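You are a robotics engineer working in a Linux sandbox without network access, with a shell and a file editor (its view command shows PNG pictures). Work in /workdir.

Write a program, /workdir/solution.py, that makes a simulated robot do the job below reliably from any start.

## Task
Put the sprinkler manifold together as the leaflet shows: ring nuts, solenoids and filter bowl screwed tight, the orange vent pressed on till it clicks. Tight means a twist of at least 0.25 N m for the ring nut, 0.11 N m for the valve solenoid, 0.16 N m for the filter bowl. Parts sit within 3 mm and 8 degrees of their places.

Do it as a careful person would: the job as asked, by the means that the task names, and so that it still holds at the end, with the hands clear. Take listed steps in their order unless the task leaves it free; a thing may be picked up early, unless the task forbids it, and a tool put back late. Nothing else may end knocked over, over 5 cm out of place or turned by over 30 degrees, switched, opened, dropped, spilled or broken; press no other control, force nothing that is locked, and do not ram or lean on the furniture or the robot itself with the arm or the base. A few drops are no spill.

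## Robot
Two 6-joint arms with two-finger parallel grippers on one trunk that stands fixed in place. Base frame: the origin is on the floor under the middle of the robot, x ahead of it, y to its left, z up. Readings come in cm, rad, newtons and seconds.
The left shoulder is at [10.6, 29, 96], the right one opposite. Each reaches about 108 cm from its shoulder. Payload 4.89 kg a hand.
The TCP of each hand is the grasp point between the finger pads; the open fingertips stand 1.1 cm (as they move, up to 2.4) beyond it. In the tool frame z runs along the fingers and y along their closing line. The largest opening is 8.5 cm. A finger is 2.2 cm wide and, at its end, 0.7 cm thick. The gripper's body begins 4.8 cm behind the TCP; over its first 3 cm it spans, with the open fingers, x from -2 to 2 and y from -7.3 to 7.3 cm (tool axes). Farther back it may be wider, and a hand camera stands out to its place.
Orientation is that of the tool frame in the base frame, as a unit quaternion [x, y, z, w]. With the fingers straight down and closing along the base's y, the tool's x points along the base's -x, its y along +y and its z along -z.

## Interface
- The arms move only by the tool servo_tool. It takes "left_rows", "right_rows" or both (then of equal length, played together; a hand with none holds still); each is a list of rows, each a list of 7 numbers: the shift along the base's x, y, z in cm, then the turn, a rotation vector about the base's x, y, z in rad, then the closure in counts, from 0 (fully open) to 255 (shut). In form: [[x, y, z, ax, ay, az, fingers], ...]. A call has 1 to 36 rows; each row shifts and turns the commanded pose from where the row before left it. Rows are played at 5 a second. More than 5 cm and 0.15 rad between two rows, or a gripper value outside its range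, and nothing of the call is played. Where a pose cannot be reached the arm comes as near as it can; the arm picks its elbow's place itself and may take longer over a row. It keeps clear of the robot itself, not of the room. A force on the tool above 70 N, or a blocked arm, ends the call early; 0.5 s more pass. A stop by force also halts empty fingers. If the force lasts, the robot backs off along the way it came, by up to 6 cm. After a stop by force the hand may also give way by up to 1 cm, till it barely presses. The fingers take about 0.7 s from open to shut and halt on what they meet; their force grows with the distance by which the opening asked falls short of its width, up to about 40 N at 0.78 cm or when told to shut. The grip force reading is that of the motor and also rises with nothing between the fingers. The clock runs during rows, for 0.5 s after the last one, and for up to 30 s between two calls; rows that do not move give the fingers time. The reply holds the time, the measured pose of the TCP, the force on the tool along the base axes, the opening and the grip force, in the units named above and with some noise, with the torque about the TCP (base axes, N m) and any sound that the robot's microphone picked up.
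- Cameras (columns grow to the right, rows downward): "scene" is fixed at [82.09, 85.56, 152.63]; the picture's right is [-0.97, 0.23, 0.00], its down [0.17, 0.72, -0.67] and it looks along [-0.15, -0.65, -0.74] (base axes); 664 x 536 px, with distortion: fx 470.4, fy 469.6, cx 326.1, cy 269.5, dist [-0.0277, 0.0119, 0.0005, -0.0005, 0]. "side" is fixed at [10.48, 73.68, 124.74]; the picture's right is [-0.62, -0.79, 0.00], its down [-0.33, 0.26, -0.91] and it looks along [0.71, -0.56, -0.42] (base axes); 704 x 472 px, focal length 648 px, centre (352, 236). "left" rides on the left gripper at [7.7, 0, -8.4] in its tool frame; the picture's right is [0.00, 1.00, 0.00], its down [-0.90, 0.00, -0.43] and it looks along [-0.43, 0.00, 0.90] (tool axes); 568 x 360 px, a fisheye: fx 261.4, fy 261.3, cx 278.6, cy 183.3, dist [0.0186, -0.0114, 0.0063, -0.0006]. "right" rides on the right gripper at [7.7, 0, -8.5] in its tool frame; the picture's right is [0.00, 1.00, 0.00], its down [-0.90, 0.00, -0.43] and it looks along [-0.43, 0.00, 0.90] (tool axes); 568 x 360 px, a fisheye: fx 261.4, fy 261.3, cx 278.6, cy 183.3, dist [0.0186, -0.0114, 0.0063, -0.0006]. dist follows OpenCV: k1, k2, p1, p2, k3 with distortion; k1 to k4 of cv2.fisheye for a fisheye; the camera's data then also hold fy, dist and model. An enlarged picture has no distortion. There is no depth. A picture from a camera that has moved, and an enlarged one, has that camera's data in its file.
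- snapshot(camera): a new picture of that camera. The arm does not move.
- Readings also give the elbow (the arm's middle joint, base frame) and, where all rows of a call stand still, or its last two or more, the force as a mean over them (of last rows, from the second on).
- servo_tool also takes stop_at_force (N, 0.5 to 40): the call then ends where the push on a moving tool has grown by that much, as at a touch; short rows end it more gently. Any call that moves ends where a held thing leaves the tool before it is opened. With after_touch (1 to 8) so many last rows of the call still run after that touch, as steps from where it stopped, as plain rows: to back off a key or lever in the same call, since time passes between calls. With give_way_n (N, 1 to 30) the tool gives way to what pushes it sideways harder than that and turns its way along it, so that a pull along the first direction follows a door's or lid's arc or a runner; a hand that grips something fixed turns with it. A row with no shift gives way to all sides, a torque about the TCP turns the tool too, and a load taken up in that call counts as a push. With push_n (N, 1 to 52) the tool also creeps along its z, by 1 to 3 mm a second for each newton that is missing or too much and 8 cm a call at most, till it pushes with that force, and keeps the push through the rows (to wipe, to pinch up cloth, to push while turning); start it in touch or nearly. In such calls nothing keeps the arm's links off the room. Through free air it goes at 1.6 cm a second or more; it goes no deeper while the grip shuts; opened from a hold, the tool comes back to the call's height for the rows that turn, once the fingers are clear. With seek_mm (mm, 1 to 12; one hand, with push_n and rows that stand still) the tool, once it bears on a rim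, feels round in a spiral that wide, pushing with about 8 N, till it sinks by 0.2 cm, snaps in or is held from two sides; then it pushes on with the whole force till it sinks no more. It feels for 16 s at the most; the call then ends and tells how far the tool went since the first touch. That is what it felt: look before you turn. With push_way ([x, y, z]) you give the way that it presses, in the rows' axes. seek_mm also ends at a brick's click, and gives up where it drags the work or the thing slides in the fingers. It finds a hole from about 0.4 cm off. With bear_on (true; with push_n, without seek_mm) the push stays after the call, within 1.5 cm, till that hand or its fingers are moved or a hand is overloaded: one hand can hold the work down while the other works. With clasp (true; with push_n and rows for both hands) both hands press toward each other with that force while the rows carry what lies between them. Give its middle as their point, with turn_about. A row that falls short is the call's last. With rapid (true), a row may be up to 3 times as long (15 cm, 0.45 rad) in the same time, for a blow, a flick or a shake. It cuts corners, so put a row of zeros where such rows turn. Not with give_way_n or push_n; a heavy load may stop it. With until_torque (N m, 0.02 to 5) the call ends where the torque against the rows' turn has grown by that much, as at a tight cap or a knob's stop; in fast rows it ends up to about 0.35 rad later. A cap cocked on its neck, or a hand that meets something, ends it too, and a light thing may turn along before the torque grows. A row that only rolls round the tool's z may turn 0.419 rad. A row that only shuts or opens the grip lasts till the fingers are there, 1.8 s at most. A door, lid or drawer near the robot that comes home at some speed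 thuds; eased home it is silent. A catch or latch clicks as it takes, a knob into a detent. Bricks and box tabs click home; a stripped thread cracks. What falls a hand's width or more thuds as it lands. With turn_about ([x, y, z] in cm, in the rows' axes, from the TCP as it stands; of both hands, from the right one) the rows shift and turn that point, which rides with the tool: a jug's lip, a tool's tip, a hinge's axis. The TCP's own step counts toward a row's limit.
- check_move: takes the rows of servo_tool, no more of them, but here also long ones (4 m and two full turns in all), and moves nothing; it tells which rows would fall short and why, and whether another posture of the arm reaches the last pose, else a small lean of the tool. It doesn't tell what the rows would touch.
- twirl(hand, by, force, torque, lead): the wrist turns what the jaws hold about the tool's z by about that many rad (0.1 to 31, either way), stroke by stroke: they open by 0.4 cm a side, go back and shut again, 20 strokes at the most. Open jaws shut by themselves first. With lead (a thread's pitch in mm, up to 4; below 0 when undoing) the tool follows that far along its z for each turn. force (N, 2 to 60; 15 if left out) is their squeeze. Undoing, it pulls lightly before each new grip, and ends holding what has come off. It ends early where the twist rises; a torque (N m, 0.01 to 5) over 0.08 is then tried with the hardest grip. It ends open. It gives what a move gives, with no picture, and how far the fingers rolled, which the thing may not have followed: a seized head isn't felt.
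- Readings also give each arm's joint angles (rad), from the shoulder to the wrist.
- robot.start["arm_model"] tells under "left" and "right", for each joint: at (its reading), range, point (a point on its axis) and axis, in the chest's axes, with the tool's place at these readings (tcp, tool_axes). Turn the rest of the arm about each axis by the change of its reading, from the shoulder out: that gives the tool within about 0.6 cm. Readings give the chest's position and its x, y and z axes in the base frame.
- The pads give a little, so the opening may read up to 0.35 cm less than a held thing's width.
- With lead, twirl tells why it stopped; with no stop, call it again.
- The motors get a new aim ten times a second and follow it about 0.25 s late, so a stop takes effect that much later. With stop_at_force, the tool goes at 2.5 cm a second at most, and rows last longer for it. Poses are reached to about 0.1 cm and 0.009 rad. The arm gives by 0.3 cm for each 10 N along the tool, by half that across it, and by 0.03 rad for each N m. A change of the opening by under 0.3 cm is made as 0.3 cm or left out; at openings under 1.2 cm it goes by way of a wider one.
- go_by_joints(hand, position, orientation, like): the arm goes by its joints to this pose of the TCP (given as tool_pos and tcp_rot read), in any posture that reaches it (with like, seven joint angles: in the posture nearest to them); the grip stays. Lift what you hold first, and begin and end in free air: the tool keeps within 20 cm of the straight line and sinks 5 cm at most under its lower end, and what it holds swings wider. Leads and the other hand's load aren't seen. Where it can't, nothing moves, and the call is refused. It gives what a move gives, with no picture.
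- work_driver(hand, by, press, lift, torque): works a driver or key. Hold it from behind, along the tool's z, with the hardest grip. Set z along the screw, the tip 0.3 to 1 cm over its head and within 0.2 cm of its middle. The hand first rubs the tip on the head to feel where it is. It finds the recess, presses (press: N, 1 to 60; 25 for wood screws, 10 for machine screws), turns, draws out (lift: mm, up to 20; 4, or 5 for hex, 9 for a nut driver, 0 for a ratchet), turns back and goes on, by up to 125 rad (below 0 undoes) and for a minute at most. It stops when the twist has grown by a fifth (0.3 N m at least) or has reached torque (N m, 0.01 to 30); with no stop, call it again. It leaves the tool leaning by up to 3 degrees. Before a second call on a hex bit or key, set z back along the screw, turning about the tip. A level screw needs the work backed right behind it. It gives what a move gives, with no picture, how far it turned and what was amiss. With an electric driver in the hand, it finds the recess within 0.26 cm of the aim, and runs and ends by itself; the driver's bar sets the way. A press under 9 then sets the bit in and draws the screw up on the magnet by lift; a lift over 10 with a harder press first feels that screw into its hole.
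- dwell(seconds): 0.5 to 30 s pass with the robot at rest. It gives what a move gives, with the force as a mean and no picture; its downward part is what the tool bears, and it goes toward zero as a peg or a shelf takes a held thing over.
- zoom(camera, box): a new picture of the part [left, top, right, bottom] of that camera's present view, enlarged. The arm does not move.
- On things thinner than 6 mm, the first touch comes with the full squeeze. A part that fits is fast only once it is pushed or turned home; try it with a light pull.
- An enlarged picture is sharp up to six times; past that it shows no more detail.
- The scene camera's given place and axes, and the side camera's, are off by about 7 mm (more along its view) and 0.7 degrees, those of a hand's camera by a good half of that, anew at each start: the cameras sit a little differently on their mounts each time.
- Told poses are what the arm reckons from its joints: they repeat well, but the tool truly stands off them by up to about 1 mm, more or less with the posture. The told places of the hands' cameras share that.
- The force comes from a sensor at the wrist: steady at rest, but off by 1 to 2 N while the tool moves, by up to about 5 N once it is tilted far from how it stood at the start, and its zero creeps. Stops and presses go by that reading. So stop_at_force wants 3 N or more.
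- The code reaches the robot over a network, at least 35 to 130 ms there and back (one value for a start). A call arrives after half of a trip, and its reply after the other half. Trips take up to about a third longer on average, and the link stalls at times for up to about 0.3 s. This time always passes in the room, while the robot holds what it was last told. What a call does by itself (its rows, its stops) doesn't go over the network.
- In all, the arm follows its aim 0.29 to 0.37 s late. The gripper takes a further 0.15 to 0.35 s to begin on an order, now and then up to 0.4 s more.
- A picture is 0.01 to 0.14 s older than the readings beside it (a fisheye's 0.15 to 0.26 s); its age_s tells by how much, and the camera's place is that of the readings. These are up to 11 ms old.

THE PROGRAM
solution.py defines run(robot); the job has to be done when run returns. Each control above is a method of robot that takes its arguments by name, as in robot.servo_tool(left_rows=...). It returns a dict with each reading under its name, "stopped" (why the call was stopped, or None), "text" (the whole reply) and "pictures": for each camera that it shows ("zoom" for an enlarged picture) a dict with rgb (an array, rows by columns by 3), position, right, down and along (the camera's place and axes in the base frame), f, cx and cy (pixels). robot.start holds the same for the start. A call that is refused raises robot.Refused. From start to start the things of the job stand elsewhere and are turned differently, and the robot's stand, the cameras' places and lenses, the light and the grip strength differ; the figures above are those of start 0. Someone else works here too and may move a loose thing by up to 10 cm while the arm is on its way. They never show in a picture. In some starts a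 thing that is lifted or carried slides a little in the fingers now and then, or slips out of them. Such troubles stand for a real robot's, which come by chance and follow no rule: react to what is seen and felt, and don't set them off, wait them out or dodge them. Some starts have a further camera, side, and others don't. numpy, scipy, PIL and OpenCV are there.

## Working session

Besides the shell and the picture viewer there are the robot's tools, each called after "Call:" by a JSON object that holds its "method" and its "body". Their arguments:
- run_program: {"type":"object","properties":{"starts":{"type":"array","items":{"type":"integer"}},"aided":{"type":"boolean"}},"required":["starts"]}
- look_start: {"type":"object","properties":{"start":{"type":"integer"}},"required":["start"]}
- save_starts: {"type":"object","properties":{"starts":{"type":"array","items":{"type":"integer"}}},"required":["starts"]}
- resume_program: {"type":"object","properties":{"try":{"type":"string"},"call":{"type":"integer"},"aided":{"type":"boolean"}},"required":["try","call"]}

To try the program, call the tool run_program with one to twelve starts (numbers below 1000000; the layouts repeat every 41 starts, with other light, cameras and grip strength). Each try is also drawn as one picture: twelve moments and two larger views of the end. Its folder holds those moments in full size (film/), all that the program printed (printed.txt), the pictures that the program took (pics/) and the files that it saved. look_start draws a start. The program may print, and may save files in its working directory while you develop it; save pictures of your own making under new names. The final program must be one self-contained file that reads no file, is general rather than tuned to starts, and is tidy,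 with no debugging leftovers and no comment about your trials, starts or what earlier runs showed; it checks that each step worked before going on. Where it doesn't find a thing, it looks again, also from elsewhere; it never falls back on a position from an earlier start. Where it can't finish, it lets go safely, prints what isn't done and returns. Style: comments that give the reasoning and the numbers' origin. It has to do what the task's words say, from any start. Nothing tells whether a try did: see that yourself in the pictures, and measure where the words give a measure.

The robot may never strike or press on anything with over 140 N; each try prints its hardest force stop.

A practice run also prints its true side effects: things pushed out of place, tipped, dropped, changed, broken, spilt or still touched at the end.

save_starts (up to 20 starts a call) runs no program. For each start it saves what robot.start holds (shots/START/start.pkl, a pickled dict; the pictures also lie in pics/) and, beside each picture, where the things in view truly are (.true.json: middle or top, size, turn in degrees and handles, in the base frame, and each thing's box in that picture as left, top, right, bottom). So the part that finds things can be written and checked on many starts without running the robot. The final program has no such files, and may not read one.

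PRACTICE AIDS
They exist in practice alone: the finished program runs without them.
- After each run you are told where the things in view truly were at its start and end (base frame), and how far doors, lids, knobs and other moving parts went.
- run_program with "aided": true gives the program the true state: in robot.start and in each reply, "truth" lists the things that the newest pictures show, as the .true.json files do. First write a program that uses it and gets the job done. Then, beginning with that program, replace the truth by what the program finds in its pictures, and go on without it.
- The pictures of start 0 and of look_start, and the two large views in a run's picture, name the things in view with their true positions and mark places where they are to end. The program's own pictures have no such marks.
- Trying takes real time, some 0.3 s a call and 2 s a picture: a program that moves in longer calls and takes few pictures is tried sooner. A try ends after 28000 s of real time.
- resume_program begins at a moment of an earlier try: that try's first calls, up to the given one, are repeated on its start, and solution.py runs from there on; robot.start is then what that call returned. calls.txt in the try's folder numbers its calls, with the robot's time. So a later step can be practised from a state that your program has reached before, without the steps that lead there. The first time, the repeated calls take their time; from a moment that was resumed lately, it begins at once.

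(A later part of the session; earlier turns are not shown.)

Call:
{"method": "run_program", "body": {"starts": [83,84,85,86,87,88,89,90], "aided": true}}

```text
start 83: the program ran to its end; ended at 1677 s after 746 calls; force stops 0; side effects: none; picture: runs/027_start83/film.png
truly, at the start (base frame, cm): sprinkler manifold middle [81.2, 21.6, 77.5], turned -165.0 degrees; valve diaphragm middle [84.1, 40.3, 76.2], turned 72.0 degrees; bonnet spring middle [70.6, 59.0, 75.1], turned -35.0 degrees; valve bonnet middle [76.7, 42.2, 76.6], turned -15.0 degrees; valve diaphragm middle [96.6, 41.8, 75.7], turned 56.0 degrees; bonnet spring middle [89.7, 36.3, 76.3], turned 93.0 degrees; valve bonnet middle [86.6, 56.6, 76.6], turned -14.0 degrees; filter screen middle [89.9, 48.9, 78.1], turned -8.0 degrees; ring nut middle [77.5, -1.5, 76.1], turned 65.0 degrees; valve solenoid middle [80.6, -18.1, 76.5], turned -147.0 degrees; ring nut middle [71.9, -11.9, 76.1], turned -26.0 degrees; valve solenoid middle [83.9, -9.8, 76.5], turned 58.0 degrees; filter bowl middle [91.7, -15.5, 77.2], turned 154.0 degrees; air vent middle [94.6, -6.8, 76.8], turned -146.0 degrees; parts board middle [83.3, 46.1, 75.0], turned -89.0 degrees; parts board middle [82.6, -9.2, 75.0], turned -97.0 degrees
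truly, at the end (base frame, cm): sprinkler manifold middle [81.1, 21.7, 77.5], turned -165.0 degrees; valve diaphragm middle [80.5, 24.0, 80.1], turned 63.0 degrees; bonnet spring middle [80.6, 23.9, 80.6], turned 13.0 degrees; valve bonnet middle [80.5, 24.1, 80.9], turned -31.0 degrees; valve diaphragm middle [71.8, 21.7, 80.1], turned 50.0 degrees; bonnet spring middle [71.8, 21.8, 80.6], turned 93.0 degrees; valve bonnet middle [71.8, 21.7, 80.9], turned 15.0 degrees; filter screen middle [89.1, 26.3, 81.9], turned -22.0 degrees; ring nut middle [71.8, 21.7, 80.1], turned 68.0 degrees; valve solenoid middle [82.2, 17.7, 81.4], turned -166.0 degrees; ring nut middle [80.5, 24.0, 80.1], turned -5.0 degrees; valve solenoid middle [73.5, 15.3, 81.4], turned 109.0 degrees; filter bowl middle [89.2, 26.3, 82.4], turned -86.0 degrees; air vent middle [90.8, 20.0, 80.6], turned -175.0 degrees
fitted 13

start 84: the program ran to its end; ended at 1839 s after 819 calls; force stops 0; side effects: none; picture: runs/027_start84/film.png
truly, at the start (base frame, cm): sprinkler manifold middle [78.3, 19.0, 77.5], turned -18.0 degrees; valve diaphragm middle [76.8, 39.3, 76.2], turned -90.0 degrees; bonnet spring middle [81.2, 49.9, 76.3], turned 162.0 degrees; valve bonnet middle [72.8, 51.9, 76.6], turned -135.0 degrees; valve diaphragm middle [90.0, 35.9, 76.2], turned 101.0 degrees; bonnet spring middle [94.9, 41.0, 76.3], turned 179.0 degrees; valve bonnet middle [94.8, 59.1, 76.0], turned 170.0 degrees; filter screen middle [82.8, 56.7, 78.1], turned -180.0 degrees; ring nut middle [74.7, 1.3, 75.8], turned -28.0 degrees; valve solenoid middle [76.6, -6.2, 76.5], turned -64.0 degrees; ring nut middle [74.9, -21.8, 75.8], turned 81.0 degrees; valve solenoid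 middle [86.4, 5.2, 75.3], turned -118.0 degrees; filter bowl middle [95.4, -14.7, 77.2], turned 96.0 degrees; air vent middle [92.7, -7.0, 76.8], turned 44.0 degrees; parts board middle [84.0, -10.0, 75.0], turned -84.0 degrees; parts board middle [83.0, 46.5, 75.0], turned -90.0 degrees
truly, at the end (base frame, cm): sprinkler manifold middle [78.4, 18.9, 77.5], turned -26.0 degrees; valve diaphragm middle [77.4, 16.7, 80.1], turned -127.0 degrees; bonnet spring middle [77.5, 16.7, 80.6], turned 94.0 degrees; valve bonnet middle [77.4, 16.8, 80.9], turned 179.0 degrees; valve diaphragm middle [85.4, 12.7, 80.1], turned 81.0 degrees; bonnet spring middle [85.4, 12.7, 80.6], turned 145.0 degrees; valve bonnet middle [85.4, 12.8, 80.9], turned 98.0 degrees; filter screen middle [69.3, 20.8, 81.9], turned 166.0 degrees; ring nut middle [85.4, 12.8, 80.1], turned -120.0 degrees; valve solenoid middle [80.3, 22.7, 81.4], turned -127.0 degrees; ring nut middle [77.3, 16.8, 80.1], turned 40.0 degrees; valve solenoid middle [88.3, 18.7, 81.4], turned -46.0 degrees; filter bowl middle [69.3, 20.8, 82.4], turned -117.0 degrees; air vent middle [72.2, 26.7, 80.6], turned 118.0 degrees
fitted 13

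start 85: the program ran to its end; ended at 1599 s after 724 calls; force stops 0; side effects: none; picture: runs/027_start85/film.png
truly, at the start (base frame, cm): sprinkler manifold middle [86.0, 19.6, 77.5], turned -86.0 degrees; valve diaphragm middle [86.3, 39.6, 76.2], turned 155.0 degrees; bonnet spring middle [71.7, 45.3, 76.3], turned -77.0 degrees; valve bonnet middle [77.1, 59.7, 75.7], turned -173.0 degrees; valve diaphragm middle [94.2, 45.1, 76.2], turned -43.0 degrees; bonnet spring middle [91.5, 38.7, 76.3], turned -13.0 degrees; valve bonnet middle [91.5, 60.6, 75.4], turned -151.0 degrees; filter screen middle [75.4, 42.8, 78.1], turned -147.0 degrees; ring nut middle [71.1, -16.0, 76.1], turned -128.0 degrees; valve solenoid middle [68.9, 12.7, 75.3], turned -66.0 degrees; ring nut middle [81.4, -12.4, 76.1], turned -99.0 degrees; valve solenoid middle [89.1, -27.5, 75.3], turned -36.0 degrees; filter bowl middle [94.5, -16.9, 77.1], turned -94.0 degrees; air vent middle [91.9, -2.9, 76.8], turned -131.0 degrees; parts board middle [83.0, -10.5, 75.0], turned -90.0 degrees; parts board middle [83.2, 46.5, 75.0], turned -91.0 degrees
truly, at the end (base frame, cm): sprinkler manifold middle [83.8, 19.6, 77.5], turned -88.0 degrees; valve diaphragm middle [81.4, 19.6, 80.1], turned 138.0 degrees; bonnet spring middle [81.7, 10.6, 80.6], turned -77.0 degrees; valve bonnet middle [81.7, 10.6, 80.9], turned 145.0 degrees; valve diaphragm middle [81.6, 10.6, 80.1], turned -74.0 degrees; bonnet spring middle [81.3, 19.6, 80.6], turned -15.0 degrees; valve bonnet middle [81.4, 19.6, 80.9], turned 148.0 degrees; filter screen middle [81.1, 28.6, 81.9], turned -162.0 degrees; ring nut middle [81.4, 19.6, 80.1], turned -111.0 degrees; valve solenoid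 middle [88.0, 19.8, 81.4], turned -10.0 degrees; ring nut middle [81.6, 10.6, 80.1], turned -96.0 degrees; valve solenoid middle [88.2, 10.8, 81.4], turned 180.0 degrees; filter bowl middle [81.1, 28.6, 82.4], turned -35.0 degrees; air vent middle [87.7, 28.8, 80.6], turned 42.0 degrees
fitted 13

start 86: the program ran to its end; ended at 1918 s after 852 calls; force stops 0; side effects: none; picture: runs/027_start86/film.png
truly, at the start (base frame, cm): sprinkler manifold middle [77.8, 14.0, 77.5], turned -76.0 degrees; valve diaphragm middle [85.3, 34.2, 76.2], turned -173.0 degrees; bonnet spring middle [74.2, 43.3, 76.3], turned 77.0 degrees; valve bonnet middle [74.4, 54.9, 75.4], turned -126.0 degrees; valve diaphragm middle [98.0, 41.4, 75.0], turned 101.0 degrees; bonnet spring middle [100.2, 36.5, 75.1], turned 155.0 degrees; valve bonnet middle [84.2, 54.3, 76.0], turned -103.0 degrees; filter screen middle [78.5, 37.8, 78.1], turned -122.0 degrees; ring nut middle [77.8, -8.9, 76.1], turned -82.0 degrees; valve solenoid middle [84.7, -4.8, 76.5], turned 69.0 degrees; ring nut middle [70.9, -25.6, 75.7], turned 126.0 degrees; valve solenoid middle [78.6, -15.4, 76.5], turned 24.0 degrees; filter bowl middle [96.0, -19.9, 76.6], turned 35.0 degrees; air vent middle [100.0, -12.1, 75.6], turned -175.0 degrees; parts board middle [82.7, -15.6, 75.0], turned -94.0 degrees; parts board middle [83.0, 41.5, 75.0], turned -90.0 degrees
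truly, at the end (base frame, cm): sprinkler manifold middle [77.5, 14.3, 77.5], turned -77.0 degrees; valve diaphragm middle [75.2, 13.7, 80.1], turned 171.0 degrees; bonnet spring middle [77.3, 5.1, 80.6], turned 89.0 degrees; valve bonnet middle [77.3, 5.0, 80.9], turned 145.0 degrees; valve diaphragm middle [77.3, 5.0, 80.1], turned 73.0 degrees; bonnet spring middle [75.2, 13.7, 80.6], turned -167.0 degrees; valve bonnet middle [75.1, 13.7, 80.9], turned -133.0 degrees; filter screen middle [73.1, 22.5, 81.9], turned -123.0 degrees; ring nut middle [77.3, 5.0, 80.1], turned -166.0 degrees; valve solenoid middle [81.6, 15.3, 81.4], turned 98.0 degrees; ring nut middle [75.2, 13.7, 80.1], turned -177.0 degrees; valve solenoid middle [83.7, 6.5, 81.4], turned -24.0 degrees; filter bowl middle [73.1, 22.5, 82.4], turned 133.0 degrees; air vent middle [79.5, 24.0, 80.6], turned -149.0 degrees
fitted 13

start 87: the program ran to its end; ended at 1691 s after 730 calls; force stops 0; side effects: none; picture: runs/027_start87/film.png
truly, at the start (base frame, cm): sprinkler manifold middle [81.5, 18.1, 77.5], turned -88.0 degrees; valve diaphragm middle [71.6, 37.8, 76.2], turned 89.0 degrees; bonnet spring middle [78.7, 44.0, 76.3], turned 109.0 degrees; valve bonnet middle [88.1, 51.1, 76.6], turned 137.0 degrees; valve diaphragm middle [91.3, 42.4, 76.2], turned -176.0 degrees; bonnet spring middle [97.2, 43.6, 75.1], turned 152.0 degrees; valve bonnet middle [88.0, 59.4, 76.0], turned -109.0 degrees; filter screen middle [81.3, 61.2, 76.9], turned -131.0 degrees; ring nut middle [80.0, -2.1, 76.1], turned -173.0 degrees; valve solenoid middle [86.0, -3.2, 76.5], turned 35.0 degrees; ring nut middle [80.1, -20.6, 76.1], turned 28.0 degrees; valve solenoid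 middle [69.6, -17.1, 75.3], turned -177.0 degrees; filter bowl middle [100.4, -17.7, 76.6], turned 25.0 degrees; air vent middle [93.5, -10.3, 76.8], turned -108.0 degrees; parts board middle [82.2, 46.5, 75.0], turned -88.0 degrees; parts board middle [85.7, -11.7, 75.0], turned -87.0 degrees
truly, at the end (base frame, cm): sprinkler manifold middle [81.3, 18.2, 77.5], turned -88.0 degrees; valve diaphragm middle [78.9, 18.2, 80.1], turned 59.0 degrees; bonnet spring middle [79.1, 9.2, 80.6], turned 80.0 degrees; valve bonnet middle [78.9, 18.2, 80.9], turned 106.0 degrees; valve diaphragm middle [79.2, 9.2, 80.1], turned 153.0 degrees; bonnet spring middle [78.9, 18.2, 80.6], turned 122.0 degrees; valve bonnet middle [79.2, 9.2, 80.9], turned -141.0 degrees; filter screen middle [78.6, 27.2, 81.9], turned -161.0 degrees; ring nut middle [78.9, 18.2, 80.1], turned -155.0 degrees; valve solenoid middle [85.8, 9.4, 81.4], turned -52.0 degrees; ring nut middle [79.2, 9.2, 80.1], turned 63.0 degrees; valve solenoid middle [85.5, 18.4, 81.4], turned 96.0 degrees; filter bowl middle [78.6, 27.2, 82.4], turned -136.0 degrees; air vent middle [85.2, 27.4, 80.6], turned -78.0 degrees
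fitted 13

start 88: the program ran to its end; ended at 1726 s after 746 calls; force stops 0; side effects: none; picture: runs/027_start88/film.png
truly, at the start (base frame, cm): sprinkler manifold middle [81.4, 18.4, 77.5], turned -88.0 degrees; valve diaphragm middle [80.3, 40.8, 76.2], turned -115.0 degrees; bonnet spring middle [81.7, 51.6, 76.3], turned -101.0 degrees; valve bonnet middle [82.3, 61.5, 75.4], turned -87.0 degrees; valve diaphragm middle [95.3, 33.8, 75.6], turned -156.0 degrees; bonnet spring middle [100.8, 42.2, 75.1], turned 139.0 degrees; valve bonnet middle [89.8, 58.7, 76.1], turned -75.0 degrees; filter screen middle [78.9, 47.2, 78.1], turned 33.0 degrees; ring nut middle [69.8, -2.7, 75.8], turned 47.0 degrees; valve solenoid middle [85.3, -10.1, 76.5], turned -157.0 degrees; ring nut middle [71.2, -16.6, 76.1], turned -56.0 degrees; valve solenoid middle [82.2, -3.3, 76.5], turned 173.0 degrees; filter bowl middle [100.6, -16.8, 76.0], turned -122.0 degrees; air vent middle [88.6, -5.5, 76.8], turned -177.0 degrees; parts board middle [83.0, 46.5, 75.0], turned -90.0 degrees; parts board middle [82.7, -11.4, 75.0], turned -91.0 degrees
truly, at the end (base frame, cm): sprinkler manifold middle [81.2, 18.4, 77.5], turned -88.0 degrees; valve diaphragm middle [78.7, 18.4, 80.1], turned -86.0 degrees; bonnet spring middle [79.0, 9.4, 80.6], turned -161.0 degrees; valve bonnet middle [79.1, 9.4, 80.9], turned -151.0 degrees; valve diaphragm middle [79.1, 9.4, 80.1], turned -169.0 degrees; bonnet spring middle [78.7, 18.4, 80.6], turned 109.0 degrees; valve bonnet middle [78.8, 18.4, 80.9], turned -123.0 degrees; filter screen middle [78.4, 27.3, 81.9], turned 18.0 degrees; ring nut middle [78.8, 18.3, 80.1], turned 49.0 degrees; valve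 solenoid middle [85.7, 9.6, 81.4], turned -21.0 degrees; ring nut middle [79.1, 9.3, 80.1], turned -50.0 degrees; valve solenoid middle [85.4, 18.6, 81.4], turned 127.0 degrees; filter bowl middle [78.4, 27.3, 82.4], turned -22.0 degrees; air vent middle [85.0, 27.6, 80.6], turned 65.0 degrees
fitted 13

start 89: the program ran to its end; ended at 1649 s after 730 calls; force stops 0; side effects: none; picture: runs/027_start89/film.png
truly, at the start (base frame, cm): sprinkler manifold middle [84.2, 22.0, 77.5], turned -83.0 degrees; valve diaphragm middle [74.4, 39.8, 75.9], turned 77.0 degrees; bonnet spring middle [79.9, 49.0, 76.3], turned -10.0 degrees; valve bonnet middle [81.9, 54.1, 76.6], turned -163.0 degrees; valve diaphragm middle [95.7, 41.8, 75.9], turned -48.0 degrees; bonnet spring middle [97.3, 49.7, 75.1], turned -110.0 degrees; valve bonnet middle [72.9, 66.3, 75.4], turned -159.0 degrees; filter screen middle [89.9, 65.5, 76.9], turned -61.0 degrees; ring nut middle [87.7, -7.0, 76.1], turned -159.0 degrees; valve solenoid middle [85.1, -16.9, 76.5], turned -100.0 degrees; ring nut middle [74.5, -10.3, 76.1], turned -14.0 degrees; valve solenoid middle [80.6, -18.8, 75.3], turned -89.0 degrees; filter bowl middle [96.5, -11.7, 77.0], turned -69.0 degrees; air vent middle [99.3, -3.2, 75.6], turned 63.0 degrees; parts board middle [83.0, 51.5, 75.0], turned -90.0 degrees; parts board middle [85.1, -6.0, 75.0], turned -94.0 degrees
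truly, at the end (base frame, cm): sprinkler manifold middle [84.0, 22.0, 77.5], turned -84.0 degrees; valve diaphragm middle [81.5, 21.7, 80.1], turned 145.0 degrees; bonnet spring middle [82.7, 12.9, 80.6], turned -57.0 degrees; valve bonnet middle [82.7, 12.8, 80.9], turned 165.0 degrees; valve diaphragm middle [82.6, 12.8, 80.1], turned -101.0 degrees; bonnet spring middle [81.5, 21.6, 80.6], turned -125.0 degrees; valve bonnet middle [81.6, 21.7, 80.9], turned 170.0 degrees; filter screen middle [80.6, 30.7, 81.9], turned -90.0 degrees; ring nut middle [82.6, 12.8, 80.1], turned -170.0 degrees; valve solenoid middle [89.2, 13.5, 81.4], turned -38.0 degrees; ring nut middle [81.6, 21.7, 80.1], turned 6.0 degrees; valve solenoid middle [88.1, 22.5, 81.4], turned 125.0 degrees; filter bowl middle [80.6, 30.7, 82.4], turned -53.0 degrees; air vent middle [87.1, 31.4, 80.6], turned 78.0 degrees
fitted 13

start 90: the program ran to its end; ended at 2235 s after 1029 calls; force stops 0; side effects: none; picture: runs/027_start90/film.png
truly, at the start (base frame, cm): sprinkler manifold middle [79.8, 17.5, 77.5], turned 166.0 degrees; valve diaphragm middle [74.4, 37.0, 76.2], turned 167.0 degrees; bonnet spring middle [75.3, 52.2, 76.3], turned -162.0 degrees; valve bonnet middle [94.7, 60.4, 75.4], turned 19.0 degrees; valve diaphragm middle [94.0, 34.7, 75.8], turned -9.0 degrees; bonnet spring middle [89.3, 38.6, 76.3], turned 47.0 degrees; valve bonnet middle [82.7, 53.5, 76.6], turned 135.0 degrees; filter screen middle [77.7, 63.9, 75.1], turned 52.0 degrees; ring nut middle [86.6, 1.0, 76.1], turned -73.0 degrees; valve solenoid middle [85.7, -6.5, 76.5], turned 78.0 degrees; ring nut middle [71.8, -12.6, 76.1], turned 91.0 degrees; valve solenoid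 middle [87.2, -18.7, 76.5], turned -114.0 degrees; filter bowl middle [100.6, -14.3, 76.0], turned 163.0 degrees; air vent middle [95.6, -2.6, 75.5], turned 69.0 degrees; parts board middle [82.3, -9.4, 75.0], turned -86.0 degrees
truly, at the end (base frame, cm): sprinkler manifold middle [79.8, 17.5, 77.5], turned 166.0 degrees; valve diaphragm middle [80.4, 19.9, 80.1], turned 169.0 degrees; bonnet spring middle [80.4, 19.8, 80.6], turned -177.0 degrees; valve bonnet middle [71.8, 22.0, 80.9], turned -23.0 degrees; valve diaphragm middle [71.7, 22.0, 80.1], turned -9.0 degrees; bonnet spring middle [71.7, 21.9, 80.6], turned 47.0 degrees; valve bonnet middle [80.4, 19.8, 80.9], turned 118.0 degrees; filter screen middle [89.2, 17.7, 81.9], turned 42.0 degrees; ring nut middle [71.7, 22.0, 80.1], turned -97.0 degrees; valve solenoid middle [70.1, 15.6, 81.4], turned -44.0 degrees; ring nut middle [80.4, 19.8, 80.1], turned 111.0 degrees; valve solenoid middle [78.8, 13.4, 81.4], turned -127.0 degrees; filter bowl middle [89.1, 17.6, 82.4], turned -5.0 degrees; air vent middle [87.6, 11.2, 80.6], turned 43.0 degrees
fitted 13
```

```bash
cd /workdir; cat > dev/sb.sh <<'E'
#!/bin/bash
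for d in /workdir/runs/$1_start*; do echo "== ${d##*start} $(tail -1 $d/log.txt)"; grep -E "SETBACK|Traceback|ROUGH|make_room|draw_nearer|cocked': True|seek_mm|KEPT|thud" $d/log.txt | sed -e 's/  */ /g' | cut -c1-130; done
E
chmod +x dev/sb.sh; dev/sb.sh 027; grep -h twists runs/027_start*/log.txt | awk '{print $NF}' | tr '\n' ' ' | fold -w 150
```

```text
== 83   1677 c746 end; cpu 164 MB 356 1 2 fitted 13
 306 c145 ~ servo {'push_n': 6, 'seek_mm': 3} it sank and bears again, or is held from two sides; the comm ['the left tool went si
 1627 c721 ~ servo {'push_n': 6, 'seek_mm': 3} it sank and bears again, or is held from two sides; the comm ['the left tool went s
== 84   1839 c819 end; cpu 213 MB 358 1 2 fitted 13
 256 c123 ~ servo {'push_n': 6, 'seek_mm': 3} it sank and bears again, or is held from two sides; the comm ['the left tool went si
 323 c155 ~ servo {'push_n': 6, 'seek_mm': 3} it sank and bears again, or is held from two sides; the comm ['the left tool went si
 447 c214 ~ servo {'push_n': 6, 'seek_mm': 3} it sank and bears again, or is held from two sides; the comm ['the left tool went si
 476 c233 !!!!! SETBACK the ring nut is not where it was
 592 c284 ~ servo {'push_n': 6, 'seek_mm': 3} it sank and bears again, or is held from two sides; the comm ['the left tool went si
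 748 c354 !!!!! SETBACK the manifold is not where it was
 774 c370 !!!!! SETBACK the manifold is not where it was
 1794 c796 ~ servo {'push_n': 6, 'seek_mm': 3} it sank and bears again, or is held from two sides; the comm ['the left tool went s
== 85   1599 c724 end; cpu 193 MB 352 1 2 fitted 13
 118 c48 draw_nearer
 504 c253 ~ servo {'push_n': 6, 'seek_mm': 3} it sank and bears again, or is held from two sides; the comm ['the left tool went si
 1557 c701 ~ servo {'push_n': 6, 'seek_mm': 3} it sank and bears again, or is held from two sides; the comm ['the left tool went s
== 86   1918 c852 end; cpu 201 MB 355 1 2 fitted 13
 238 c112 !!!!! SETBACK the part slipped out of the fingers
 347 c162 ~ servo {'push_n': 6, 'seek_mm': 3} it sank and bears again, or is held from two sides; the comm ['the left tool went si
 480 c223 ~ servo {'push_n': 6, 'seek_mm': 3} None ['the left tool went since the first touch: [-0.22, 0.04, 0.0]'] [75.23 13.47 8
 776 c352 ~ servo {'push_n': 6, 'seek_mm': 3} it sank and bears again, or is held from two sides; the comm ['the left tool went si
 1738 c754 load e0.23 KEPT d [0. 0. 0.] turned 0.0 tilt 0 err(tool) (array([-0.51, 0.13, -1.38]), 0) gap 2.93 pic212
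 1749 c758 ~ servo {'push_n': 6, 'seek_mm': 3} it sank and bears again, or is held from two sides; the comm ['the left tool went s
 1754 c763 load e0.20 KEPT d [0. 0. 0.] turned 0.0 tilt 0 err(tool) (array([-0.42, 0.17, -1.36]), 0) gap 2.93 pic214
 1766 c767 ~ servo {'push_n': 6, 'seek_mm': 3} it sank and bears again, or is held from two sides; the comm ['the left tool went s
 1772 c772 load e0.23 KEPT d [0. 0. 0.] turned 0.0 tilt 0 err(tool) (array([-0.39, 0.13, -1.31]), 6) gap 2.93 pic216
 1781 c776 ~ servo {'push_n': 6, 'seek_mm': 3} it sank and bears again, or is held from two sides; the comm ['the left tool went s
 1782 c777 !!!!! SETBACK the air vent does not go onto its seat
 1788 c781 load e0.23 KEPT d [0. 0. 0.] turned 0.0 tilt 0 err(tool) (array([-0.37, 0.12, -1.35]), 5) gap 2.93 pic218
== 87   1691 c730 end; cpu 162 MB 352 1 2 fitted 13
 1647 c707 ~ servo {'push_n': 6, 'seek_mm': 3} it sank and bears again, or is held from two sides; the comm ['the left tool went s
== 88   1726 c746 end; cpu 176 MB 356 1 2 fitted 13
 1091 c476 !!!!! SETBACK the part slipped out of the fingers
 1682 c723 ~ servo {'push_n': 6, 'seek_mm': 3} it sank and bears again, or is held from two sides; the comm ['the left tool went s
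== 89   1649 c730 end; cpu 161 MB 354 1 2 fitted 13
 301 c144 ~ servo {'push_n': 6, 'seek_mm': 3} it sank and bears again, or is held from two sides; the comm ['the left tool went si
 358 c175 ~ servo {'push_n': 6, 'seek_mm': 3} it sank and bears again, or is held from two sides; the comm ['the left tool went si
== 90   2235 c1029 end; cpu 263 MB 353 1 2 fitted 13
 158 c63 ~ servo {'push_n': 6, 'seek_mm': 3} it sank and bears again, or is held from two sides; the comm ['the left tool went sin
 423 c209 ~ servo {'push_n': 6, 'seek_mm': 3} it sank and bears again, or is held from two sides; the comm ['the left tool went si
 897 c421 !!!!! SETBACK the part slipped out of the fingers
 1077 c506 !!!!! SETBACK the solenoid is not where it was
 1471 c684 !!!!! SETBACK the part slipped out of the fingers
 1564 c730 ~ servo {'push_n': 6, 'seek_mm': 3} it sank and bears again, or is held from two sides; the comm ['the left tool went s
 1832 c850 !!!!! SETBACK the part slipped out of the fingers
 2184 c1004 ~ servo {'push_n': 6, 'seek_mm': 3} it sank and bears again, or is held from two sides; the comm ['the left tool went 
0.39* 0.54* 0.26* 0.20* 0.24* 0.44* 0.36* 0.23* 0.22* 0.28* 0.43* 0.35* 0.18* 0.28* 0.28* 0.41* 0.48* 0.16* 0.17* 0.23* 0.36* 0.35* 0.19* 0.18* 0.22* 
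0.32* 0.30* 0.12* 0.14* 0.20* 0.37* 0.36* 0.20* 0.22* 0.27* 0.47* 0.42* 0.21* 0.21* 0.30* 
```

```bash
cd /workdir; ls; wc -l src/*; cat dev/lg.sh
```

```text
__pycache__
dev
mont.py
pics
runs
shots
show_truth.py
solution.py
src
src_bak_1020
src_bak_1600
start0
tmp
   328 src/a_shapes.py
   357 src/b_vision.py
   297 src/c_bench.py
   335 src/d_arm.py
   171 src/e_grasp.py
   483 src/f_job.py
  1971 total
#!/bin/bash
# lg.sh folder [from to]
awk -v a=${2:-0} -v b=${3:-99999} '!($1+0>0) || ($1>=a && $1<=b)' /workdir/runs/$1/log.txt | grep -v "man q" | grep -v NONE | sed -e 's/array//g' -e 's/the force on the tool changed by as much as was asked; the c/force/' -e 's/  */ /g' | cut -c1-170
```

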